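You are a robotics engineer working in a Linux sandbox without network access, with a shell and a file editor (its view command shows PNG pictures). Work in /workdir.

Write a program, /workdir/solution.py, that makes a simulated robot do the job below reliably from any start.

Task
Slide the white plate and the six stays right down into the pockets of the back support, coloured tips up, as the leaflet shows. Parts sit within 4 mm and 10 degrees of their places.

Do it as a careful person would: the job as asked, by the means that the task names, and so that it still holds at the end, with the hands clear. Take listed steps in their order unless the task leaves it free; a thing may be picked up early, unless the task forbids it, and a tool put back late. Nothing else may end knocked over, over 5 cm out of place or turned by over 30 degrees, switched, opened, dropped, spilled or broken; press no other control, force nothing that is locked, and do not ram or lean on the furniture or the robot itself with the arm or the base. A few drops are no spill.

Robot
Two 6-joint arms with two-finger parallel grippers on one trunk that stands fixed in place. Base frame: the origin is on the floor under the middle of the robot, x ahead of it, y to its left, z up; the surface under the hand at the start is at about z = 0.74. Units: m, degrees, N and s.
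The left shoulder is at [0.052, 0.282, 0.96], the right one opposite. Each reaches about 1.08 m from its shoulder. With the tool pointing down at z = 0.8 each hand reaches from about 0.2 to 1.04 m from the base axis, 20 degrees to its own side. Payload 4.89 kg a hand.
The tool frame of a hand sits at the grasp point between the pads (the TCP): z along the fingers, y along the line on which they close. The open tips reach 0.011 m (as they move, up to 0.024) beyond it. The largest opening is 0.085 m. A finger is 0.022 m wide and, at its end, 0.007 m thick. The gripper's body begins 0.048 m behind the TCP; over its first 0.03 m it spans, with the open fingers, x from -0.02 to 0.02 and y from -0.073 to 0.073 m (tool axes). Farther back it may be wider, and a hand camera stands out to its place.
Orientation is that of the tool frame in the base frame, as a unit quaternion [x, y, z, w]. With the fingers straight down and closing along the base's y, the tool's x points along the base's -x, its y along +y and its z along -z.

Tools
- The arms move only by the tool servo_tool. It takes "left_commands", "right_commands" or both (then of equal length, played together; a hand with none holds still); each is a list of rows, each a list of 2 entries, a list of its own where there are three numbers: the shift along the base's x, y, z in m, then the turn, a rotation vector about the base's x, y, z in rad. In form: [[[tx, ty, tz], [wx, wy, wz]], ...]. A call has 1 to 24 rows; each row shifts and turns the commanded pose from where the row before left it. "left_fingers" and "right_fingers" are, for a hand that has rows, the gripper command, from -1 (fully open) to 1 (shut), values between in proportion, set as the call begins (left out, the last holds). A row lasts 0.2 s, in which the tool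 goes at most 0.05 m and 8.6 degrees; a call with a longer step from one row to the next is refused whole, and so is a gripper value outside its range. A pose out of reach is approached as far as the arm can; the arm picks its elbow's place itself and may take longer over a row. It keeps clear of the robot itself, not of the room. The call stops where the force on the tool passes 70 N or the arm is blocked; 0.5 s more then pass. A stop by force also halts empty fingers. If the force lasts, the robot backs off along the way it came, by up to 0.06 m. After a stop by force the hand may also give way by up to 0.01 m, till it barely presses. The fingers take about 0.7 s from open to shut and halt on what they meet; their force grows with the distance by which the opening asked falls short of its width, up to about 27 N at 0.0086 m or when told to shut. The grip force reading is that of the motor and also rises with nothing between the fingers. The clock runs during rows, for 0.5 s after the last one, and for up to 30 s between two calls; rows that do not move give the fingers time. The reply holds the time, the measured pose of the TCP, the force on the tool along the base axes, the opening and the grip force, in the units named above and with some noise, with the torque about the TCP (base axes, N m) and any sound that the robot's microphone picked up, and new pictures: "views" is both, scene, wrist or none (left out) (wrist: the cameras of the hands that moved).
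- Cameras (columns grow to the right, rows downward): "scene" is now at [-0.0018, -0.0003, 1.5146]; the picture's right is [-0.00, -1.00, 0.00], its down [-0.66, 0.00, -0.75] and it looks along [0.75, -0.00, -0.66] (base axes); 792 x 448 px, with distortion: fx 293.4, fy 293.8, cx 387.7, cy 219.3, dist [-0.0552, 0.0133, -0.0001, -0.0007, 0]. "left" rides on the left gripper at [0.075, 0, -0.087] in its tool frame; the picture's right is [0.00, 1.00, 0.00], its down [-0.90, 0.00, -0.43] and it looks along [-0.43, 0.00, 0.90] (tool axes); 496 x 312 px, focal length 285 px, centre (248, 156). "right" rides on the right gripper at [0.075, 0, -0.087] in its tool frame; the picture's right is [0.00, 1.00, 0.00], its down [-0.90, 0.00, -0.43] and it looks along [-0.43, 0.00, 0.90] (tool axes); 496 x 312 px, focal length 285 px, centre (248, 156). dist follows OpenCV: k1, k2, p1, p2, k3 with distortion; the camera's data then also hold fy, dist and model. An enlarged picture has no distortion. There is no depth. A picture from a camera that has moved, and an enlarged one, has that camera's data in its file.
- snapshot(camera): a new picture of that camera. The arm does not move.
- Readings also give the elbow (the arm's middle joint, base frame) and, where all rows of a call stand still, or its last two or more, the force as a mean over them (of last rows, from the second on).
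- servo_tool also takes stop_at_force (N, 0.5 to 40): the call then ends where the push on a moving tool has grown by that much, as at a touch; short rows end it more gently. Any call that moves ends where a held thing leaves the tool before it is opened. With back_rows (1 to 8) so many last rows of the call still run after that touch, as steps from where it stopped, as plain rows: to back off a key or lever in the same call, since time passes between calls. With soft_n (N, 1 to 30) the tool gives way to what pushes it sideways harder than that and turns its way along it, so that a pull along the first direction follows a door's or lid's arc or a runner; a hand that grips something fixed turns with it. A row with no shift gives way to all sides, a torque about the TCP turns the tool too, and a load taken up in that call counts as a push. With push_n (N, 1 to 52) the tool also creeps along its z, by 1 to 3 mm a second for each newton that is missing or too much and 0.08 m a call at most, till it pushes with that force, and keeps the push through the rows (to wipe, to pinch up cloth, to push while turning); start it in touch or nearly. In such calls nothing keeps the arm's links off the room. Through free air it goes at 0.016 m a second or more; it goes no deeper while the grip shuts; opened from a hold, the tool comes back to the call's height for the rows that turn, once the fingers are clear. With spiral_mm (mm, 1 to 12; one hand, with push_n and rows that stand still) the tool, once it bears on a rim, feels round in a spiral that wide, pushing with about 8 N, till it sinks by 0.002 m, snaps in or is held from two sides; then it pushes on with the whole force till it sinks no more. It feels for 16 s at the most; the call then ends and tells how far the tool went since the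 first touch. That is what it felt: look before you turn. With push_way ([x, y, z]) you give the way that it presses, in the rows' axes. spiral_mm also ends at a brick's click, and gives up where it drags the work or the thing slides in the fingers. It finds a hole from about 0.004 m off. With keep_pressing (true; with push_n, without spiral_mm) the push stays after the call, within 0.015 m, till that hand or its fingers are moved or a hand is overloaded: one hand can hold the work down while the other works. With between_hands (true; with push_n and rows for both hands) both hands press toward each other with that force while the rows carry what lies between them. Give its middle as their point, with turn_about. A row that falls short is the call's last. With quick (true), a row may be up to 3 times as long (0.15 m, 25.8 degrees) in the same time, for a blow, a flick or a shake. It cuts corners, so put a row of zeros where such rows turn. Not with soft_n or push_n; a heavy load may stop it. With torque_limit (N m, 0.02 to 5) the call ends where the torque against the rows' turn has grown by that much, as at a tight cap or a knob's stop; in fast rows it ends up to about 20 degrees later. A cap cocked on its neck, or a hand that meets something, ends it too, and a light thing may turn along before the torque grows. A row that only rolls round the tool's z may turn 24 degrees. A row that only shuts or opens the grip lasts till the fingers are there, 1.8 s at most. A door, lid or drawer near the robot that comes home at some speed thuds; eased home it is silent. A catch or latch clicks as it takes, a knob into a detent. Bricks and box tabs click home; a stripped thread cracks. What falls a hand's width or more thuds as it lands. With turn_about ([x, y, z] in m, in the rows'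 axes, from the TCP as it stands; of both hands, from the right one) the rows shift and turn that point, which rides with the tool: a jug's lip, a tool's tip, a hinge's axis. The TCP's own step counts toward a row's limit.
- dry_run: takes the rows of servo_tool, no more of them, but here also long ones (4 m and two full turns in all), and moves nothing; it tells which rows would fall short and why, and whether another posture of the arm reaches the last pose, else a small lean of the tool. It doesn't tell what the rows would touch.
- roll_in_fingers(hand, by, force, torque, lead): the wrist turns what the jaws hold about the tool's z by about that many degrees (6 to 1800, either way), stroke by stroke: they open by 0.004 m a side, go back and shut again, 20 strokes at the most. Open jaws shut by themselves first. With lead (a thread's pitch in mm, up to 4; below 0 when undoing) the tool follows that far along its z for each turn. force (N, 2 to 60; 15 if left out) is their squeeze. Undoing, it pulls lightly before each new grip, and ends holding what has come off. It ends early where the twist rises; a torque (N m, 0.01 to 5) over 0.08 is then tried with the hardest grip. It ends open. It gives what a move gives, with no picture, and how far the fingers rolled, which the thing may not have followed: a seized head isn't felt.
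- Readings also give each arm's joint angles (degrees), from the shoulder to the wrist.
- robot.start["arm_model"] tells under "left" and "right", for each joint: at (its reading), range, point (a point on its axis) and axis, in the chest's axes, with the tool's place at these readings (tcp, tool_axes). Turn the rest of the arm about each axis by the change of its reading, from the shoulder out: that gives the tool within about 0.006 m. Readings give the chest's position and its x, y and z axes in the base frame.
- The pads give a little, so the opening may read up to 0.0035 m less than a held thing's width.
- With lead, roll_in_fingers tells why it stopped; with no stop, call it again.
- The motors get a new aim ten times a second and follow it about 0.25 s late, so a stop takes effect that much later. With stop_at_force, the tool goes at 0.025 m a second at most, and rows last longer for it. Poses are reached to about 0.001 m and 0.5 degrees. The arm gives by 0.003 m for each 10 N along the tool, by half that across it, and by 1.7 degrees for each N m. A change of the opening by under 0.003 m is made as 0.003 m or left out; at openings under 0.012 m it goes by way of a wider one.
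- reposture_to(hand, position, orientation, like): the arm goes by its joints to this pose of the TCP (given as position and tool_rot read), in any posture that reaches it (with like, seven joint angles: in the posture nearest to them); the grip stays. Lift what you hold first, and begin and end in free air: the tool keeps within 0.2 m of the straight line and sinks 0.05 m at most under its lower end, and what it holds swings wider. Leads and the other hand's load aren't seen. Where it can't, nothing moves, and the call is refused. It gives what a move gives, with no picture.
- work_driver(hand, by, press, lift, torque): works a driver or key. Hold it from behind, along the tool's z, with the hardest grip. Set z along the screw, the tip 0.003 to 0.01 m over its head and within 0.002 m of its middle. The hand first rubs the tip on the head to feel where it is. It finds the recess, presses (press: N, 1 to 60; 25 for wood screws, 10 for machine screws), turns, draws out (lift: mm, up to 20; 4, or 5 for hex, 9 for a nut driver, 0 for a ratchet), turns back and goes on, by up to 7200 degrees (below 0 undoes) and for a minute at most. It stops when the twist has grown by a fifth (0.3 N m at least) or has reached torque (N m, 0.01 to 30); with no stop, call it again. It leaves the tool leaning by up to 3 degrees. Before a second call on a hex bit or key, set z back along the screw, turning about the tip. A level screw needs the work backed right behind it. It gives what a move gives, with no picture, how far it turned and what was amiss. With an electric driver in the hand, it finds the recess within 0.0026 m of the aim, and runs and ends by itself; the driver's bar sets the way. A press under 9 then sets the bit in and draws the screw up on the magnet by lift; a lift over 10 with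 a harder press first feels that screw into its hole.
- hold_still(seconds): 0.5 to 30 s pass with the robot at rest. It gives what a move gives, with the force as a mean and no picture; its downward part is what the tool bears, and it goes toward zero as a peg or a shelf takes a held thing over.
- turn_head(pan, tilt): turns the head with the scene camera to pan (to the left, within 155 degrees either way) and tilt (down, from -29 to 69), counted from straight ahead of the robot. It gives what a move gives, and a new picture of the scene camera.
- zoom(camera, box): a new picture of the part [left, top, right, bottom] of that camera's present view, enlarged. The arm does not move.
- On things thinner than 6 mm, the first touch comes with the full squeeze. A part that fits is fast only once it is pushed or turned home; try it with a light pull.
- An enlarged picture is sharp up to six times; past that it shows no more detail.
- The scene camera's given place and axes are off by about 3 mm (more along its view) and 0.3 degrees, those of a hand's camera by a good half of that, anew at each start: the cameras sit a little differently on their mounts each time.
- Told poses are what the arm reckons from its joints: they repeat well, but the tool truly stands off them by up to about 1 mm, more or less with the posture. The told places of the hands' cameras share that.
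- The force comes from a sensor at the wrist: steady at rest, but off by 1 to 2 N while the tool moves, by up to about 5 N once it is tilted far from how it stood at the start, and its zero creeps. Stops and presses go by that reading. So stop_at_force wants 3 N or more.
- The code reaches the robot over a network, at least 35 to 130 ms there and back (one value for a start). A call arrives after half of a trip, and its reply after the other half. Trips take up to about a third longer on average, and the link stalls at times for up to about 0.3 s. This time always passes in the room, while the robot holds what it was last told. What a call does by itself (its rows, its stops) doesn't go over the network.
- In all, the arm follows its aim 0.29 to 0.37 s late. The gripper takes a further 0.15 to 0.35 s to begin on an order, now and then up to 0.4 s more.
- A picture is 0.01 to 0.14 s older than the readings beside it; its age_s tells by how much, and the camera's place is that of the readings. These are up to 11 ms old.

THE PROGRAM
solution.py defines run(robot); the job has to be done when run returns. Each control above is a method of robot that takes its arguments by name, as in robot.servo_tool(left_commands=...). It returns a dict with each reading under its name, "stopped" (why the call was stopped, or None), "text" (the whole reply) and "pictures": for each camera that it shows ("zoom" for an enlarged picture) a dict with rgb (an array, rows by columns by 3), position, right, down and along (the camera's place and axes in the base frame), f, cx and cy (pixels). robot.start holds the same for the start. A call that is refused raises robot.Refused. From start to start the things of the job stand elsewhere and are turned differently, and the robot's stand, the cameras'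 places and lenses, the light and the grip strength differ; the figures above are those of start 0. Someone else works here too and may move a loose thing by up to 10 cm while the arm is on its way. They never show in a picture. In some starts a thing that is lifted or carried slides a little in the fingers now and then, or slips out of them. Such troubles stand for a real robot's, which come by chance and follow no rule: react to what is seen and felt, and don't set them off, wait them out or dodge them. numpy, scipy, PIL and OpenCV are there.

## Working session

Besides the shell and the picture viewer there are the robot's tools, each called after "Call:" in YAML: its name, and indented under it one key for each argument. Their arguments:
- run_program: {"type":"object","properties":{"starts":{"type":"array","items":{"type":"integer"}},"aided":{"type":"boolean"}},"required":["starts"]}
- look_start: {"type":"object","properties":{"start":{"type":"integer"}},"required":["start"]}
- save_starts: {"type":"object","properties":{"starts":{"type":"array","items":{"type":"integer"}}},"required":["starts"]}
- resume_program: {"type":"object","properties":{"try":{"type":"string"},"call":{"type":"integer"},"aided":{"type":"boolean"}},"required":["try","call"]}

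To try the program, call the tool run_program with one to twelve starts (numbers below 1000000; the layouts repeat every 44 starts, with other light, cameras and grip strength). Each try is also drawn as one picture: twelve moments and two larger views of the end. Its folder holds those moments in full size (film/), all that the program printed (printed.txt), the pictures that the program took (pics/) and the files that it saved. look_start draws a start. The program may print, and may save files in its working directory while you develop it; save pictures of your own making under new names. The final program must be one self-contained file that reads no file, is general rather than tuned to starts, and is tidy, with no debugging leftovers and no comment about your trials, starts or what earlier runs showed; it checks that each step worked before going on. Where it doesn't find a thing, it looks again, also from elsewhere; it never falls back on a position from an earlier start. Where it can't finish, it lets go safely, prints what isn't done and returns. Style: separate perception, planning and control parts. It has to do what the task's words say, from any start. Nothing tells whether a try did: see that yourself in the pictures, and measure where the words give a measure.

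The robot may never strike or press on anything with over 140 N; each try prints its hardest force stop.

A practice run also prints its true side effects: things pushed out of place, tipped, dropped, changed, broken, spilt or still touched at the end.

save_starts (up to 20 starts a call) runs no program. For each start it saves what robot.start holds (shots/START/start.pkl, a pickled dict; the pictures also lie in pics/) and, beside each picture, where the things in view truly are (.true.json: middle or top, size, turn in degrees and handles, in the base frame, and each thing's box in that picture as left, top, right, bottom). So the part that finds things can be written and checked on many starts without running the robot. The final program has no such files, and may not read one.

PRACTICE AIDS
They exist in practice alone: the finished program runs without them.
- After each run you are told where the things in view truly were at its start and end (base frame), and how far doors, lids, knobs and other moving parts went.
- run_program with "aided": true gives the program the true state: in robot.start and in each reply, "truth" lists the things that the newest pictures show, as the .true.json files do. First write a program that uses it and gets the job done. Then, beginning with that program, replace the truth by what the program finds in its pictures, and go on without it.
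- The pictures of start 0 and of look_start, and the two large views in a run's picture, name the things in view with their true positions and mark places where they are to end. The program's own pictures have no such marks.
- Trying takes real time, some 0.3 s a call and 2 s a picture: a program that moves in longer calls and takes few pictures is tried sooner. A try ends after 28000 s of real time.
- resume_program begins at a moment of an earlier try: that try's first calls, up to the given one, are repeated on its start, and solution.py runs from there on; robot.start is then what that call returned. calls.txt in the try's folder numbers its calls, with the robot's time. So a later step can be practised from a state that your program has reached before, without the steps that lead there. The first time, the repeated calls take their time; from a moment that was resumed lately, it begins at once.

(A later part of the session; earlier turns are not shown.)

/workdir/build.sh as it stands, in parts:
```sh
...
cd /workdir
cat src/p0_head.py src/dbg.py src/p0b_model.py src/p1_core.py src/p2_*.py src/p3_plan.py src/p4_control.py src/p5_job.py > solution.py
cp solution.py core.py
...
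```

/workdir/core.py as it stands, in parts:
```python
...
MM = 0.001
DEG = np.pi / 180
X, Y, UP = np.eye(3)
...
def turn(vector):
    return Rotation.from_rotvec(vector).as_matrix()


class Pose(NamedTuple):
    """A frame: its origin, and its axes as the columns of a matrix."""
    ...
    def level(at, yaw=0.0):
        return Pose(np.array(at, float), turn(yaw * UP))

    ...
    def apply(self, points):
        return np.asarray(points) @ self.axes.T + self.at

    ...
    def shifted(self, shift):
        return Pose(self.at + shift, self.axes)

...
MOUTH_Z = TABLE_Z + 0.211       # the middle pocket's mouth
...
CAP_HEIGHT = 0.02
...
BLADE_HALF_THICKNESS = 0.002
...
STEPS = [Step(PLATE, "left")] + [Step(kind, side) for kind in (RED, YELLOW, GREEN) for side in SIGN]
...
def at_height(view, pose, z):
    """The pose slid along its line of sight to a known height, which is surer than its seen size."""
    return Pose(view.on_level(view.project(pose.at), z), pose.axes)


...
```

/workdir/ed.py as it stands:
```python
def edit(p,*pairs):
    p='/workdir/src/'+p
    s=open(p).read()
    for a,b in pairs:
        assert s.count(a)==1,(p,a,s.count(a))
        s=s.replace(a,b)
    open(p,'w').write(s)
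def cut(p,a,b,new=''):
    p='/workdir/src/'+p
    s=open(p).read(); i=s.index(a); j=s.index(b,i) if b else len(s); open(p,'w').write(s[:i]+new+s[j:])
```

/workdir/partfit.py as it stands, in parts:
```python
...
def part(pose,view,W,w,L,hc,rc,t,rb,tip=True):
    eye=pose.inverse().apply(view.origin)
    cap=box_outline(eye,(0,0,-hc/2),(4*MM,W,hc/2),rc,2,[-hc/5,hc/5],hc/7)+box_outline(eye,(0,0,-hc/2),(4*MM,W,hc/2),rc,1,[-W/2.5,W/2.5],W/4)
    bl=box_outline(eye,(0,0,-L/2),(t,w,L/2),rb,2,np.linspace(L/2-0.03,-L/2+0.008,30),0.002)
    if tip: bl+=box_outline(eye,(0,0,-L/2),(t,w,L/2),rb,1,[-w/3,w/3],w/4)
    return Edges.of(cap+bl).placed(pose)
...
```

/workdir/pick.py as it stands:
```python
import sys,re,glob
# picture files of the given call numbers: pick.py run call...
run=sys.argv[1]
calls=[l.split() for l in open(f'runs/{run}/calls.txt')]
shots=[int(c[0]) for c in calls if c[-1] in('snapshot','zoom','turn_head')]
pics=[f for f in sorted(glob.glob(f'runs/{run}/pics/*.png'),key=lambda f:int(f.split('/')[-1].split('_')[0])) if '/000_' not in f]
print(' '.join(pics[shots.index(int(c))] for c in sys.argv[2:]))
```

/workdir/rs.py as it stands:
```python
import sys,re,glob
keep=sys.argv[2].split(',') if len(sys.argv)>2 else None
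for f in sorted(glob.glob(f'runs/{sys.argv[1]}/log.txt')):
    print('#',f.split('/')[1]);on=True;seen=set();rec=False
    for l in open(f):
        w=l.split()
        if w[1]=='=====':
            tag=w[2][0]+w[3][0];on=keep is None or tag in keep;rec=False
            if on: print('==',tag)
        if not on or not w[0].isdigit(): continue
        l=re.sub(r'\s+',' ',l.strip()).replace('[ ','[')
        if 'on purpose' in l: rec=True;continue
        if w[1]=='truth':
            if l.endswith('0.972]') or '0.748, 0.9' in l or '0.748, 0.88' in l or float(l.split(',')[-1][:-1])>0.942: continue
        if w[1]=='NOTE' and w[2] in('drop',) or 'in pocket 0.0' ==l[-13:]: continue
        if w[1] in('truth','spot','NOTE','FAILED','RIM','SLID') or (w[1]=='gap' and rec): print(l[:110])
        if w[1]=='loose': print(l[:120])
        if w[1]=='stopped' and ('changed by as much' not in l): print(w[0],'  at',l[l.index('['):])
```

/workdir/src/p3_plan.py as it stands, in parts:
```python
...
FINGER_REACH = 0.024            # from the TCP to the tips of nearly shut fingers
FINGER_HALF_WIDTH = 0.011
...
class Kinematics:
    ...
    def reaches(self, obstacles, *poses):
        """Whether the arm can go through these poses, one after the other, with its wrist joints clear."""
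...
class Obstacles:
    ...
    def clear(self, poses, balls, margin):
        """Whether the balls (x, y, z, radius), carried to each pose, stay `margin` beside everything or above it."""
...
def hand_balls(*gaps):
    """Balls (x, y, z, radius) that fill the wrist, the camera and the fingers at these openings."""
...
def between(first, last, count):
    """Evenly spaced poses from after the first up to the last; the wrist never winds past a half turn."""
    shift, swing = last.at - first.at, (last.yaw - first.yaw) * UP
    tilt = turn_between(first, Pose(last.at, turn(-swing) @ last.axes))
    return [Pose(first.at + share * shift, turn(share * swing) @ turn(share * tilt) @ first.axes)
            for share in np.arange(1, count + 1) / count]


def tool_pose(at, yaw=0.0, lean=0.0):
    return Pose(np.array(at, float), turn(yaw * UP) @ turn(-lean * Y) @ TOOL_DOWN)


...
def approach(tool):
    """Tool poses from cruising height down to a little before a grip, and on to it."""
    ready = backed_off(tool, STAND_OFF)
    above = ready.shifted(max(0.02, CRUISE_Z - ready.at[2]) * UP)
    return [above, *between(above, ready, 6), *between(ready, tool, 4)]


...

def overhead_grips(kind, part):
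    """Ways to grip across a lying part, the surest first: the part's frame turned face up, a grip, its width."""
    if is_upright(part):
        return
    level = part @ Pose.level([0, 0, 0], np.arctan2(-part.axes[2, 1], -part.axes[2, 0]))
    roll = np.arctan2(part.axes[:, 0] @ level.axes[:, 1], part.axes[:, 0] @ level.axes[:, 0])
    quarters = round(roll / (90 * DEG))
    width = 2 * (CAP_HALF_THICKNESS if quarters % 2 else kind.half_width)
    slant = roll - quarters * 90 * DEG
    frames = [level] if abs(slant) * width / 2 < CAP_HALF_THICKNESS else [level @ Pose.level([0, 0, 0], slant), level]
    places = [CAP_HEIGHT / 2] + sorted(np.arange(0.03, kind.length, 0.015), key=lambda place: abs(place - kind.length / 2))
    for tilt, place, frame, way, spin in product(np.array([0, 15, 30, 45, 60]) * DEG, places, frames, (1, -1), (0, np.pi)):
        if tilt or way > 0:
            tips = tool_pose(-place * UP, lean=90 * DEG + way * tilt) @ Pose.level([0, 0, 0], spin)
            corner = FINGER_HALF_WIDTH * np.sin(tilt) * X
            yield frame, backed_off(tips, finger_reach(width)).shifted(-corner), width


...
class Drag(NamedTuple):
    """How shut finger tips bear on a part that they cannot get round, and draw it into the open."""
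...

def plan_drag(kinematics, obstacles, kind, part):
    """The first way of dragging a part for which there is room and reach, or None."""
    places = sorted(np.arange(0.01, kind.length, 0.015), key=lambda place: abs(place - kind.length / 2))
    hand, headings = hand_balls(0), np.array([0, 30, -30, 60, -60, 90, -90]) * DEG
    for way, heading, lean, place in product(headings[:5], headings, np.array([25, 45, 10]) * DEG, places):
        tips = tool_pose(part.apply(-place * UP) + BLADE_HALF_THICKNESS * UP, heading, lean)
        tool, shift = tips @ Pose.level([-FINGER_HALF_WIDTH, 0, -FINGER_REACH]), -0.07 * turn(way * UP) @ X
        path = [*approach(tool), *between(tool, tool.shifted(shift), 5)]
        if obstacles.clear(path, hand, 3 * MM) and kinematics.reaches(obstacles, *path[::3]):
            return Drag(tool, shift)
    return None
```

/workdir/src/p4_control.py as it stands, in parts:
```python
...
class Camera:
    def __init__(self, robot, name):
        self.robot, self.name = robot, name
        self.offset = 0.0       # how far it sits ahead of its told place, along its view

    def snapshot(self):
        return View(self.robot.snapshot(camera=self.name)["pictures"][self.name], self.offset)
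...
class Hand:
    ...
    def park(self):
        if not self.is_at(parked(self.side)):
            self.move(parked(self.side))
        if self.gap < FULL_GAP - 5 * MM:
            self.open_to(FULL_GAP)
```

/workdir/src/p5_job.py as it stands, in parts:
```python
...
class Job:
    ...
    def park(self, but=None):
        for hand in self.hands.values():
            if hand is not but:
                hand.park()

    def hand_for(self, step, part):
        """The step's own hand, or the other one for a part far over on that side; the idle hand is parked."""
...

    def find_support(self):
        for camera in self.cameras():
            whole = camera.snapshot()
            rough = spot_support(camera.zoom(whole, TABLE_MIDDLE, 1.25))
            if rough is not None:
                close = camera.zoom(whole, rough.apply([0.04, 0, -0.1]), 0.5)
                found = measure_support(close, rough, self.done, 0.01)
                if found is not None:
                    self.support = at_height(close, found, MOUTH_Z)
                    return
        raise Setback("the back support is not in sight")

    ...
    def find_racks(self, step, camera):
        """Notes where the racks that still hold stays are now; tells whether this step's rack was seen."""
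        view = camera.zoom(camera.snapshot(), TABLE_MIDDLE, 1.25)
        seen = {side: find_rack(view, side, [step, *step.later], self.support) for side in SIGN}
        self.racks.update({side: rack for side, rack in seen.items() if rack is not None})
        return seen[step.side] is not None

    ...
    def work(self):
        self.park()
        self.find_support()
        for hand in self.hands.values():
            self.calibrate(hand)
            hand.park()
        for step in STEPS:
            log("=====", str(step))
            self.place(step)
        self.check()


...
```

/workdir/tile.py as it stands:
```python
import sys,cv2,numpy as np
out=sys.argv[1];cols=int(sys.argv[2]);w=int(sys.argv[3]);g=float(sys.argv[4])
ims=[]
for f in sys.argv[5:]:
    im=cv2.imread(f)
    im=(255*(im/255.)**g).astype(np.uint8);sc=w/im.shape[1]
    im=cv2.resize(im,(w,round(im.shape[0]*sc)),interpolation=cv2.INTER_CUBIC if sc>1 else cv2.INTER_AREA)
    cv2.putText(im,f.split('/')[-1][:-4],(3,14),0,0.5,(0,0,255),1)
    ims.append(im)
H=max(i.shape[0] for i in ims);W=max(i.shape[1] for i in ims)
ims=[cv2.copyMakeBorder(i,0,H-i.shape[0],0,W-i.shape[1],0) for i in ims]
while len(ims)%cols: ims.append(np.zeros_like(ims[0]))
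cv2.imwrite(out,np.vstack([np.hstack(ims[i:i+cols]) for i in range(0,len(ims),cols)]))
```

```bash
cd /workdir && awk '$1>=170 && $1<=203' runs/027_start7/log.txt | cut -c1-170 | head -30
```

```text
170 upright [0.626 0.373 0.935] [ 0.03 -1.88 -8.65] 1.0 True
173 upright [0.626 0.372 0.935] [-0.05 -1.78 -8.61] 1.0 True
173 grip error [ 0.274 -0.059 -0.248]
174 gap 18.0 [-0.2 -0.1 -0.2]
178 TEXT heard: thud
178 NOTE drop [0.631 0.215 1.169]
178 FAILED the left arm stopped: dropped on purpose
184 press False -6.4981 [-0.2 -0.1  0. ]
189 rack left 1.3668 (array([0.65 , 0.359, 0.785]), np.float64(-9.0))
189 rack right 1.4512 (array([ 0.693, -0.204,  0.785]), np.float64(6.000000000000001))
190 truth [0.688, 0.298, 0.743] 84.0 89 [0.738, 0.748]
190 truth [0.748, -0.196, 0.842] -84.0 2 [0.748, 0.936]
193 spot 0.4778 [0.686 0.29  0.747] [ 0.993 -0.118 -0.001] 310
202 loose [0.67  0.466 0.671] [0.781 0.288 0.745] [ 0.994 -0.113  0.003] [ 0.106  0.923 -0.369] [1 1 1]
202 FAILED the hand cannot get at it
```

```bash
cd /workdir && python - <<'EOF'
from ed import *
cut('p3_plan.py','def plan_drag(',None,'''def plan_drag(kinematics, obstacles, kind, part):
    """The first way of dragging a part for which there is room and reach, or None."""
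    hand, headings = hand_balls(0), np.array(sorted(range(-90, 91, 15), key=abs)) * DEG
    for margin, heading, lean, place in product((4 * MM, 0), headings, np.array([25, 35, 45, 12]) * DEG, places_along(kind)):
        tips = tool_pose(part.apply(-place * UP) + BLADE_HALF_THICKNESS * UP, heading, lean)
        tool = tips @ Pose.level([-FINGER_HALF_WIDTH, 0, -FINGER_REACH])
        if obstacles.clear(approach(tool), hand, margin):
            for way in headings[:9]:
                shift = -0.07 * turn(way * UP) @ X
                path = between(tool, tool.shifted(shift), 7)
                if obstacles.clear(path, hand, margin) and kinematics.reaches(obstacles, *approach(tool)[::3], path[-1]):
                    return Drag(tool, shift)
    return None


''')
edit('p3_plan.py',
('''    places = [CAP_HEIGHT / 2] + sorted(np.arange(0.03, kind.length, 0.015), key=lambda place: abs(place - kind.length / 2))
''',''),
('product(np.array([0, 15, 30, 45, 60]) * DEG, places, frames, (1, -1), (0, np.pi))','product(np.arange(0, 61, 15) * DEG, places_along(kind), frames, (1, -1), (0, np.pi))'),
('''def overhead_grips(''','''def places_along(kind):
    """Distances from a part's top: its cap, which is thickest, then its blade from the middle outward."""
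    return [CAP_HEIGHT / 2] + sorted(np.arange(0.03, kind.length, 0.015), key=lambda place: abs(place - kind.length / 2))


def overhead_grips('''))
edit('p4_control.py',
('''        self.offset = 0.0       # how far it sits ahead of its told place, along its view
''','''        self.offset = 0.0           # how far it sits ahead of its told place, along its view
        self.error = np.zeros(3)    # from where it sees things across the table to where the hands find them
'''))
edit('p5_job.py',
('''    def find_support(self):
''','''    def find_support(self):
        """Notes the support's pose; gives the camera that saw it."""
'''),
('''                    self.support = at_height(close, found, MOUTH_Z)
                    return
''','''                    self.support = at_height(close, found, MOUTH_Z)
                    return camera
'''),
('{side: rack for side, rack in seen.items() if rack is not None}','{side: rack.shifted(camera.error) for side, rack in seen.items() if rack is not None}'),
('''        self.find_support()
''','''        camera = self.find_support()
'''),
('''            hand.park()
        for step in STEPS:''','''            hand.park()
        camera.error = np.mean([hand.support.at for hand in self.hands.values()], 0) - self.support.at
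        for step in STEPS:'''))
EOF
./build.sh; OMP_NUM_THREADS=1 python t_relay.py | cut -c1-200 | grep -v Counter; ./mkdrop.sh 4 9 30
```

```text
take 1.0 goal ok 1.0 relay 0.9642857142857143 time 0.4300047559397561 16.51012659072876
3 right red stay [ 0.233 -0.182] [ 0.045 -0.177] True
4 right red stay [-0.024  0.157] [-0.013 -0.031] True
6 right red stay [-0.027 -0.193] [ 0.15  -0.254] True
6 left green stay [-0.029 -0.067] [-0.011  0.066] True
7 white plate [-0.034 -0.082] [-0.03  0.12] True
8 left red stay [0.261 0.2  ] [0.074 0.191] False
8 right red stay [-0.025  0.141] [-0.035 -0.047] True
11 white plate [0.36  0.222] [0.158 0.207] True
15 left green stay [0.244 0.246] [0.114 0.207] True
19 right yellow stay [-0.033  0.019] [-0.028 -0.143] True
```

Call:
run_program:
  starts: [7,11,13,17]
  aided: true

```text
start 7: the program ran to its end; ended at 1201 s after 741 calls; force stops 0; side effects: none; picture: runs/028_start7/film.png
truly, at the start (base frame, m): lumbar plate middle [0.73, 0.356, 0.849], turned -99.0 degrees; red tipped stay middle [0.628, 0.372, 0.842], turned -99.0 degrees; red tipped stay middle [0.748, -0.196, 0.842], turned -84.0 degrees; yellow tipped stay middle [0.577, 0.379, 0.829], turned -99.0 degrees; yellow tipped stay middle [0.697, -0.201, 0.829], turned -84.0 degrees; green tipped stay middle [0.645, -0.207, 0.815], turned -84.0 degrees; green tipped stay middle [0.68, 0.363, 0.815], turned -99.0 degrees
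truly, at the end (base frame, m): lumbar plate middle [0.66, 0.099, 0.871], turned -90.0 degrees; red tipped stay middle [0.667, 0.153, 0.868], turned -105.0 degrees; red tipped stay middle [0.667, 0.046, 0.868], turned -75.0 degrees; yellow tipped stay middle [0.682, 0.19, 0.865], turned 62.0 degrees; yellow tipped stay middle [0.682, 0.011, 0.865], turned -62.0 degrees; green tipped stay middle [0.706, -0.022, 0.863], turned -45.0 degrees; green tipped stay middle [0.706, 0.223, 0.863], turned -136.0 degrees
The white plate: the left arm stopped: dropped on purpose
The left red stay: the left arm stopped: dropped on purpose
The right red stay: the right arm stopped: dropped on purpose
The right red stay: the fingers did not close on it
The right red stay: the fingers did not close on it
The left yellow stay: the left arm stopped: dropped on purpose
The left yellow stay: it does not come up
The right yellow stay: the right arm stopped: dropped on purpose
The left green stay: the left arm stopped: dropped on purpose
The right green stay: the right arm stopped: dropped on purpose
The right green stay: it binds in its pocket

start 11: the program ran to its end; ended at 1288 s after 762 calls; force stops 0; side effects: none; picture: runs/028_start11/film.png
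truly, at the start (base frame, m): lumbar plate middle [0.855, 0.248, 0.849], turned -101.0 degrees; red tipped stay middle [0.753, 0.267, 0.842], turned -101.0 degrees; red tipped stay middle [0.86, -0.308, 0.842], turned -93.0 degrees; yellow tipped stay middle [0.703, 0.277, 0.829], turned -101.0 degrees; yellow tipped stay middle [0.808, -0.305, 0.829], turned -93.0 degrees; green tipped stay middle [0.757, -0.303, 0.815], turned -93.0 degrees; green tipped stay middle [0.805, 0.258, 0.815], turned -101.0 degrees; long stay holder middle [0.781, 0.262, 0.762], turned -101.0 degrees
truly, at the end (base frame, m): lumbar plate middle [0.66, -0.049, 0.871], turned 90.0 degrees; red tipped stay middle [0.668, 0.003, 0.868], turned 74.0 degrees; red tipped stay middle [0.667, -0.103, 0.868], turned -75.0 degrees; yellow tipped stay middle [0.682, 0.039, 0.865], turned -116.0 degrees; yellow tipped stay middle [0.681, -0.14, 0.865], turned 116.0 degrees; green tipped stay middle [0.638, -0.137, 0.743], turned -174.0 degrees; green tipped stay middle [0.706, 0.072, 0.863], turned -135.0 degrees
The white plate: the left arm stopped: dropped on purpose
The left red stay: the left arm stopped: stopped in row 12 (left hand): the held thing left the tool; the commanded pose is now the measured one
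The left red stay: the left arm stopped: dropped on purpose
The right red stay: the right arm stopped: dropped on purpose
The left yellow stay: the left arm stopped: dropped on purpose
The right yellow stay: the right arm stopped: dropped on purpose
The left green stay: the left arm stopped: dropped on purpose
The right green stay: the right arm stopped: dropped on purpose
The right green stay: the fingers did not close on it
The right green stay: the fingers did not close on it
The right green stay: the fingers did not close on it
The right green stay: the fingers did not close on it
The right green stay: the fingers did not close on it

start 13: the program ran to its end; ended at 1495 s after 887 calls; force stops 0; side effects: none; picture: runs/028_start13/film.png
truly, at the start (base frame, m): lumbar plate middle [0.795, 0.349, 0.849], turned -78.0 degrees; red tipped stay middle [0.694, 0.327, 0.842], turned -78.0 degrees; red tipped stay middle [0.801, -0.14, 0.842], turned -83.0 degrees; yellow tipped stay middle [0.643, 0.316, 0.829], turned -78.0 degrees; yellow tipped stay middle [0.75, -0.146, 0.829], turned -83.0 degrees; green tipped stay middle [0.699, -0.152, 0.815], turned -83.0 degrees; green tipped stay middle [0.745, 0.338, 0.815], turned -78.0 degrees; long stay holder middle [0.722, 0.333, 0.762], turned -78.0 degrees; short stay holder middle [0.752, -0.146, 0.762], turned -83.0 degrees
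truly, at the end (base frame, m): lumbar plate middle [0.66, 0.099, 0.871], turned 89.0 degrees; red tipped stay middle [0.666, 0.153, 0.868], turned -105.0 degrees; red tipped stay middle [0.668, 0.047, 0.868], turned 105.0 degrees; yellow tipped stay middle [0.682, 0.19, 0.865], turned 61.0 degrees; yellow tipped stay middle [0.682, 0.01, 0.865], turned -60.0 degrees; green tipped stay middle [0.706, -0.023, 0.863], turned 136.0 degrees; green tipped stay middle [0.707, 0.222, 0.862], turned -136.0 degrees
The white plate: the left arm stopped: dropped on purpose
The white plate: the fingers did not close on it
The right red stay: the right arm stopped: dropped on purpose
The left yellow stay: the left arm stopped: dropped on purpose
The left yellow stay: the left arm stopped: stopped in row 17 (left hand): the held thing left the tool; the commanded pose is now the measured one
The right yellow stay: the right arm stopped: dropped on purpose
The left green stay: the left arm stopped: dropped on purpose
The right green stay: the right arm stopped: dropped on purpose
The right green stay: the right arm stopped: stopped in row 18 (right hand): the held thing left the tool; the commanded pose is now the measured one

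start 17: the program ran to its end; ended at 1190 s after 735 calls; force stops 0; side effects: none; picture: runs/028_start17/film.png
truly, at the start (base frame, m): lumbar plate middle [0.737, 0.281, 0.849], turned -87.0 degrees; red tipped stay middle [0.634, 0.275, 0.842], turned -87.0 degrees; red tipped stay middle [0.837, -0.202, 0.842], turned -102.0 degrees; yellow tipped stay middle [0.582, 0.272, 0.829], turned -87.0 degrees; yellow tipped stay middle [0.787, -0.191, 0.829], turned -102.0 degrees; green tipped stay middle [0.736, -0.18, 0.815], turned -102.0 degrees; green tipped stay middle [0.686, 0.278, 0.815], turned -87.0 degrees; long stay holder middle [0.662, 0.277, 0.762], turned -87.0 degrees
truly, at the end (base frame, m): lumbar plate middle [0.66, 0.049, 0.871], turned -90.0 degrees; red tipped stay middle [0.666, 0.103, 0.868], turned 75.0 degrees; red tipped stay middle [0.667, -0.004, 0.868], turned 105.0 degrees; yellow tipped stay middle [0.682, 0.14, 0.865], turned 62.0 degrees; yellow tipped stay middle [0.681, -0.039, 0.865], turned 117.0 degrees; green tipped stay middle [0.707, -0.073, 0.862], turned -46.0 degrees; green tipped stay middle [0.701, 0.178, 0.86], turned -142.0 degrees
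The white plate: the left arm stopped: dropped on purpose
The white plate: it does not come up
The left red stay: the left arm stopped: dropped on purpose
The right red stay: the right arm stopped: dropped on purpose
The left yellow stay: the left arm stopped: dropped on purpose
The right yellow stay: the right arm stopped: dropped on purpose
The right yellow stay: the right arm stopped: stopped in row 9 (right hand): the held thing left the tool; the commanded pose is now the measured one
The left green stay: the left arm stopped: dropped on purpose
The right green stay: the right arm stopped: dropped on purpose
```

```bash
cd /workdir && awk '/===== left green/,/===== right green/' runs/028_start17/log.txt | grep -vE "^[0-9]+ (held|mouth|rack|spot)" | tail -22 | cut -c1-150; python rs.py 028_start11 rg | grep -v spot | head -14; python rs.py 028_start7 rr,rg | grep -v spot; python rs.py 028_start13 wp | grep -v spot;  grep -hE "drag|unreached" runs/028*/log.txt | cut -c1-150
```

```text
652 ===== left green stay
661 upright [0.687 0.279 0.88 ] [-0.12 -2.16  3.12] 1.0 True
664 upright [0.687 0.279 0.881] [-0.12 -2.13  3.09] 1.0 True
667 upright [0.687 0.279 0.881] [ 0.11 -2.03  3.3 ] 1.0 True
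667 grip error [-0.68   0.899  0.977]
668 gap 17.9 [ 0.  -0.9  1.3]
676 TEXT heard: thud
676 NOTE drop [0.705 0.173 1.058]
676 FAILED the left arm stopped: dropped on purpose
684 stopped stopped in row 8 (left hand): the force on the tool changed by as much as was asked; the commanded pose now lies on the row's line, as far
684 press True -2.6515 [ 0.  -0.8  2.1]
687 ===== right green stay
# 028_start11
== rg
616 truth [0.632, -0.138, 0.743] -174.0 89 [0.738, 0.748]
616 truth [0.706, 0.072, 0.863] -135.0 0 [0.795, 0.93]
628 loose [0.478 0.709 0.712] [0.626 -0.069 0.745] [-0.098 0.995 0.003] [0.894 0.089 -0.44 ] [1 1 1]
628 NOTE relay right [17.89 -8.75 -135. ] [-0. 0.003 -1. ] 0.018 0.038 0.28
632 gap 0.0 [0.7 -0.1 0.4]
632 FAILED the fingers did not close on it
647 truth [0.632, -0.138, 0.743] -174.0 89 [0.738, 0.748]
647 truth [0.706, 0.072, 0.863] -135.0 0 [0.795, 0.93]
659 loose [0.702 0.471 0.701] [0.626 -0.069 0.745] [-0.102 0.995 0.005] [0.907 0.095 -0.41 ] [1 1 1]
659 NOTE relay right [18.16 -8.17 -135. ] [-0.001 0.005 -1. ] 0.018 0.038 0.28
663 gap 0.0 [0.6 -0.2 0.9]
663 FAILED the fingers did not close on it
# 028_start7
== rr
259 SLID [0.01 -0.31 -1.83] [0.213 0.618 0.162]
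273 truth [0.655, 0.045, 0.834] -73.0 1 [0.74, 0.928]
285 loose [0.476 0.706 0.707] [0.654 0.046 0.93 ] [0.028 0.004 1. ] [-0.26 0.966 0.003] [1 1 1]
285 NOTE take [0.654 0.046 0.93 ] [-19.78 0. -0.63] 0.044 2.0 False
297 gap 0.0 [-0.4 -0.2 -0.6]
297 FAILED the fingers did not close on it
312 truth [0.655, 0.045, 0.834] -73.0 1 [0.74, 0.928]
324 loose [0.484 0.72 0.72 ] [0.654 0.045 0.93 ] [0.028 0.004 1. ] [0.28 -0.96 -0.004] [1 1 1]
324 NOTE take [0.654 0.045 0.93 ] [-19.78 0. -0.63] 0.044 2.0 False
336 gap 0.0 [-0.1 -0.2 -0.3]
336 FAILED the fingers did not close on it
351 truth [0.655, 0.045, 0.834] -73.0 1 [0.74, 0.928]
363 loose [0.715 0.484 0.715] [0.654 0.045 0.929] [0.029 0.002 1. ] [0.278 -0.961 -0.006] [1 1 1]
363 NOTE take [0.654 0.045 0.929] [-18.28 0. -0.63] 0.044 2.0 False
375 gap 18.0 [0. -0.7 -0.2]
381 SLID [0. -0.65 -2.61] [0.5 0.206 -0.719]
== rg
653 truth [0.761, 0.025, 0.911] -28.0 89 [0.906, 0.916]
653 truth [0.706, 0.223, 0.863] -136.0 1 [0.795, 0.93]
665 loose [0.466 0.697 0.699] [0.791 0.085 0.912] [0.467 0.884 0.023] [-0.858 0.446 0.253] [1 1 1]
665 NOTE relay right [-22.17 5.8 -75. ] [0.011 0.02 -1. ] 0.018 0.038 0.08
669 gap 16.0 [-0.6 -0.4 1. ]
685 loose [0.706 0.499 0.706] [0.48 -0.142 0.745] [0.339 -0.941 -0.001] [0.87 0.314 -0.38 ] [1 1 1]
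685 NOTE take [0.48 -0.142 0.774] [-2.76 -0. -0.39] 0.044 2.0 True
690 gap 16.0 [-0.3 0.3 0.6]
702 gap 18.0 [2.3 1.6 2.6]
727 FAILED it binds in its pocket
# 028_start13
== wp
49 truth [0.648, 0.1, 0.841] -93.0 1 [0.74, 0.942]
61 loose [0.633 0.563 0.631] [0.648 0.101 0.944] [0.015 -0. 1. ] [0.045 0.999 -0. ] [1 1 1]
61 NOTE take [0.648 0.101 0.944] [-16.97 0. -3.57] 0.076 2.0 False
73   at [0.627 0.101 0.941] [0. 1.6 0.3] 0.0
73 gap 0.0 [0. 1.6 0.3]
73 FAILED the fingers did not close on it
88 truth [0.551, 0.102, 0.743] -90.0 89 [0.738, 0.748]
100 loose [0.615 0.57 0.619] [0.45 0.102 0.745] [-1. -0.002 0.011] [0.002 -0.999 -0.038] [1 1 1]
100 NOTE relay left [-16.68 -0.64 -10. ] [-0.011 -0. -1. ] 0.05 0.07 0.28
104 gap 50.0 [0.1 0.4 0.5]
121 loose [0.665 0.588 0.663] [0.483 0.21 0.745] [0.344 0.939 0.002] [-0.936 0.343 0.083] [1 1 1]
121 NOTE take [0.483 0.21 0.774] [-2.76 -0. -0.39] 0.076 2.0 True
126 gap 48.0 [0.6 -0.9 0.9]
138 gap 50.0 [0.4 -2.1 1. ]
153 SLID [-0. 0.18 -4.43] [-0.098 -0.488 0.143]
157 SLID [-0.01 0.03 4.6 ] [-0.019 0.471 -0.118]
561 NOTE unreached [ 0.649 -0.018  0.942] [ 0.649 -0.026  0.934] [ 0.429 -0.862  0.912]
```

```bash
cd /workdir && awk '$1>=285 && $1<=297 || $1>=363 && $1<=375' runs/028_start7/log.txt | cut -c1-150; awk '$1>=61 && $1<=73' runs/028_start13/log.txt | cut -c1-150; awk '$1>=703 && $1<=740' runs/028_start7/log.txt | grep -vE "mouth" | sed 's/stopped in row.*measured one//; s/stopped in row.*came//' | cut -c1-150; python tile.py v/a.png 3 430 0.7 $(python pick.py 028_start7 296 374) $(python pick.py 028_start13 72) runs/028_start17/film/11*.png
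```

```text
285 loose [0.476 0.706 0.707] [0.654 0.046 0.93 ] [0.028 0.004 1.   ] [-0.26   0.966  0.003] [1 1 1]
285 NOTE take [0.654 0.046 0.93 ] [-19.78   0.    -0.63] 0.044 2.0 False
290 upright [0.655 0.045 0.929] [ 0.3   1.51 16.52] 1.0 True
293 upright [0.656 0.045 0.929] [ 0.33  1.45 17.15] 1.0 True
296 upright [0.655 0.045 0.929] [ 0.3   1.5  16.63] 1.0 True
296 grip error [-0.626  0.013  0.278]
297 gap 0.0 [-0.4 -0.2 -0.6]
297 FAILED the fingers did not close on it
363 loose [0.715 0.484 0.715] [0.654 0.045 0.929] [0.029 0.002 1.   ] [ 0.278 -0.961 -0.006] [1 1 1]
363 NOTE take [0.654 0.045 0.929] [-18.28   0.    -0.63] 0.044 2.0 False
368 upright [0.655 0.045 0.928] [ 0.26  1.54 15.95] 1.0 True
371 upright [0.656 0.045 0.929] [ 0.32  1.53 16.75] 1.0 True
374 upright [0.655 0.045 0.929] [ 0.32  1.58 17.4 ] 1.0 True
374 grip error [-0.569  0.33   0.529]
375 gap 18.0 [ 0.  -0.7 -0.2]
61 loose [0.633 0.563 0.631] [0.648 0.101 0.944] [ 0.015 -0.     1.   ] [ 0.045  0.999 -0.   ] [1 1 1]
61 NOTE take [0.648 0.101 0.944] [-16.97   0.    -3.57] 0.076 2.0 False
66 upright [0.647 0.101 0.943] [-0.11  0.85 -2.22] 0.9231 True
69 upright [0.647 0.101 0.942] [-0.13  0.96 -2.58] 1.0 True
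72 upright [0.648 0.101 0.942] [-0.13  0.97 -2.81] 1.0 True
72 grip error [-1.77 -0.71  0.35]
73 stopped stopped in row 2 (left hand): the held thing left the tool; the commanded pose is now the measured one [0.627 0.101 0.941] [0.  1.6 0.3] 0.
73 gap 0.0 [0.  1.6 0.3]
73 FAILED the fingers did not close on it
712 held [-0.007 -0.132 -0.232] [ 0.283 -0.203 -0.07 ] 0.1594 [1. 1. 1.]
716 held [-0.009 -0.103  0.037] [ 0.006 -0.233 -0.245] 0.1262 [1.    1.    0.958]
716 tip [ 1.18  0.94 14.53] [-0.074 -0.344 -0.195]
720 held [-0.007 -0.156 -0.002] [ 0.096 -0.007 -0.052] 0.1061 [1. 1. 1.]
720 tip [-0.47  0.09  5.38] [ 0.038 -0.331 -0.175]
722 stopped stopped in row 11 (right hand): the force on the tool changed by as much as was asked; the commanded pose now lies on the row's line, as f
723 stopped stopped in row 4 (right hand): the force on the tool changed by as much as was asked; the commanded pose now lies on the row's line, as fa
724 stopped stopped in row 7 (right hand): the force on the tool changed by as much as was asked; the commanded pose now lies on the row's line, as fa
725 stopped stopped in row 8 (right hand): the force on the tool changed by as much as was asked; the commanded pose now lies on the row's line, as fa
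725 down [ 2.3  2.  -2.1] 0.03
727 FAILED it binds in its pocket
736 stopped stopped in row 9 (right hand): the force on the tool changed by as much as was asked; the commanded pose now lies on the row's line, as fa
736 press True -0.6909 [-0.3 -0.3  1.1]
```

View /workdir/v/a.png

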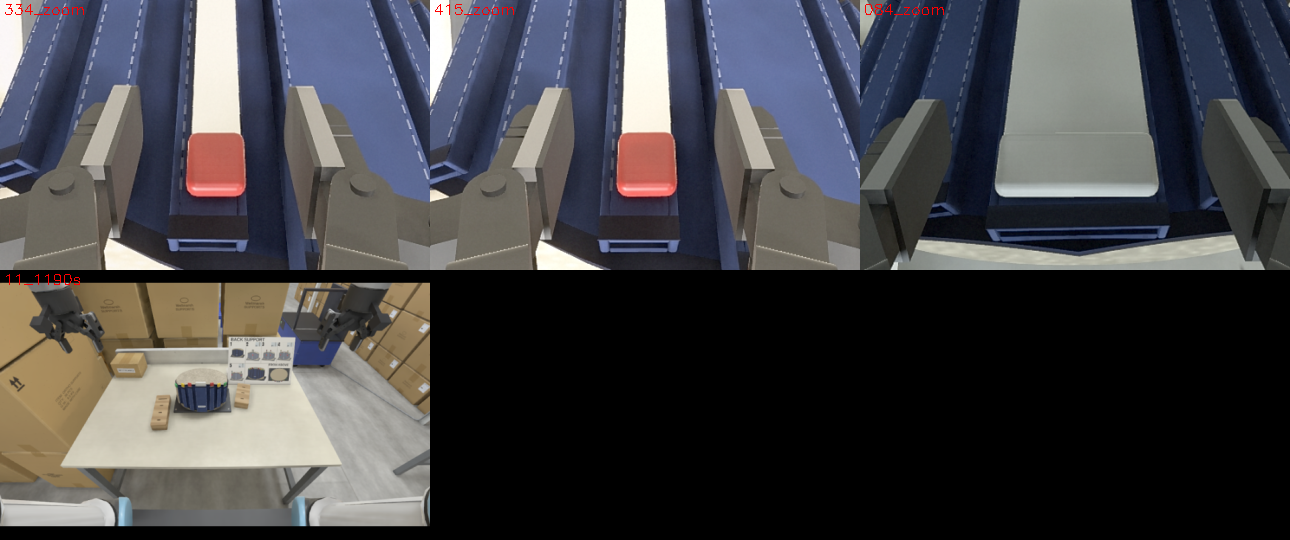

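```bash
cd /workdir && ls && cat build.sh mkdrop.sh && wc -l src/*
```

```text
build.sh
core.py
cstats.py
dev_drop.py
dev_touch.py
dev_x.py
devlib.py
ed.py
geomfit.py
good_v1.py
kin_dev.py
mkdrop.sh
models_dev.py
mont.py
motion_dev.py
partfit.py
pick.py
pics
replay.py
rs.py
runs
shots
solution.py
src
src_v2
start0
summ.py
t_diff.py
t_find.py
t_foc.py
t_held.py
t_kin.py
t_loose.py
t_plan.py
t_relay.py
t_sup.py
t_tmp.py
t_up.py
tile.py
v
#!/bin/sh
cd /workdir
cat src/p0_head.py src/dbg.py src/p0b_model.py src/p1_core.py src/p2_*.py src/p3_plan.py src/p4_control.py src/p5_job.py > solution.py
cp solution.py core.py
python -c "import core"
#!/bin/sh
cd /workdir; ./build.sh; (cat core.py; echo "SEED, LOW, HIGH = $1, $2, $3"; cat dev_drop.py) > solution.py
   28 src/dbg.py
   63 src/p0_head.py
  100 src/p0b_model.py
  173 src/p1_core.py
  245 src/p2_find.py
  140 src/p2_lost.py
  335 src/p3_plan.py
  121 src/p4_control.py
  403 src/p5_job.py
 1608 total
```

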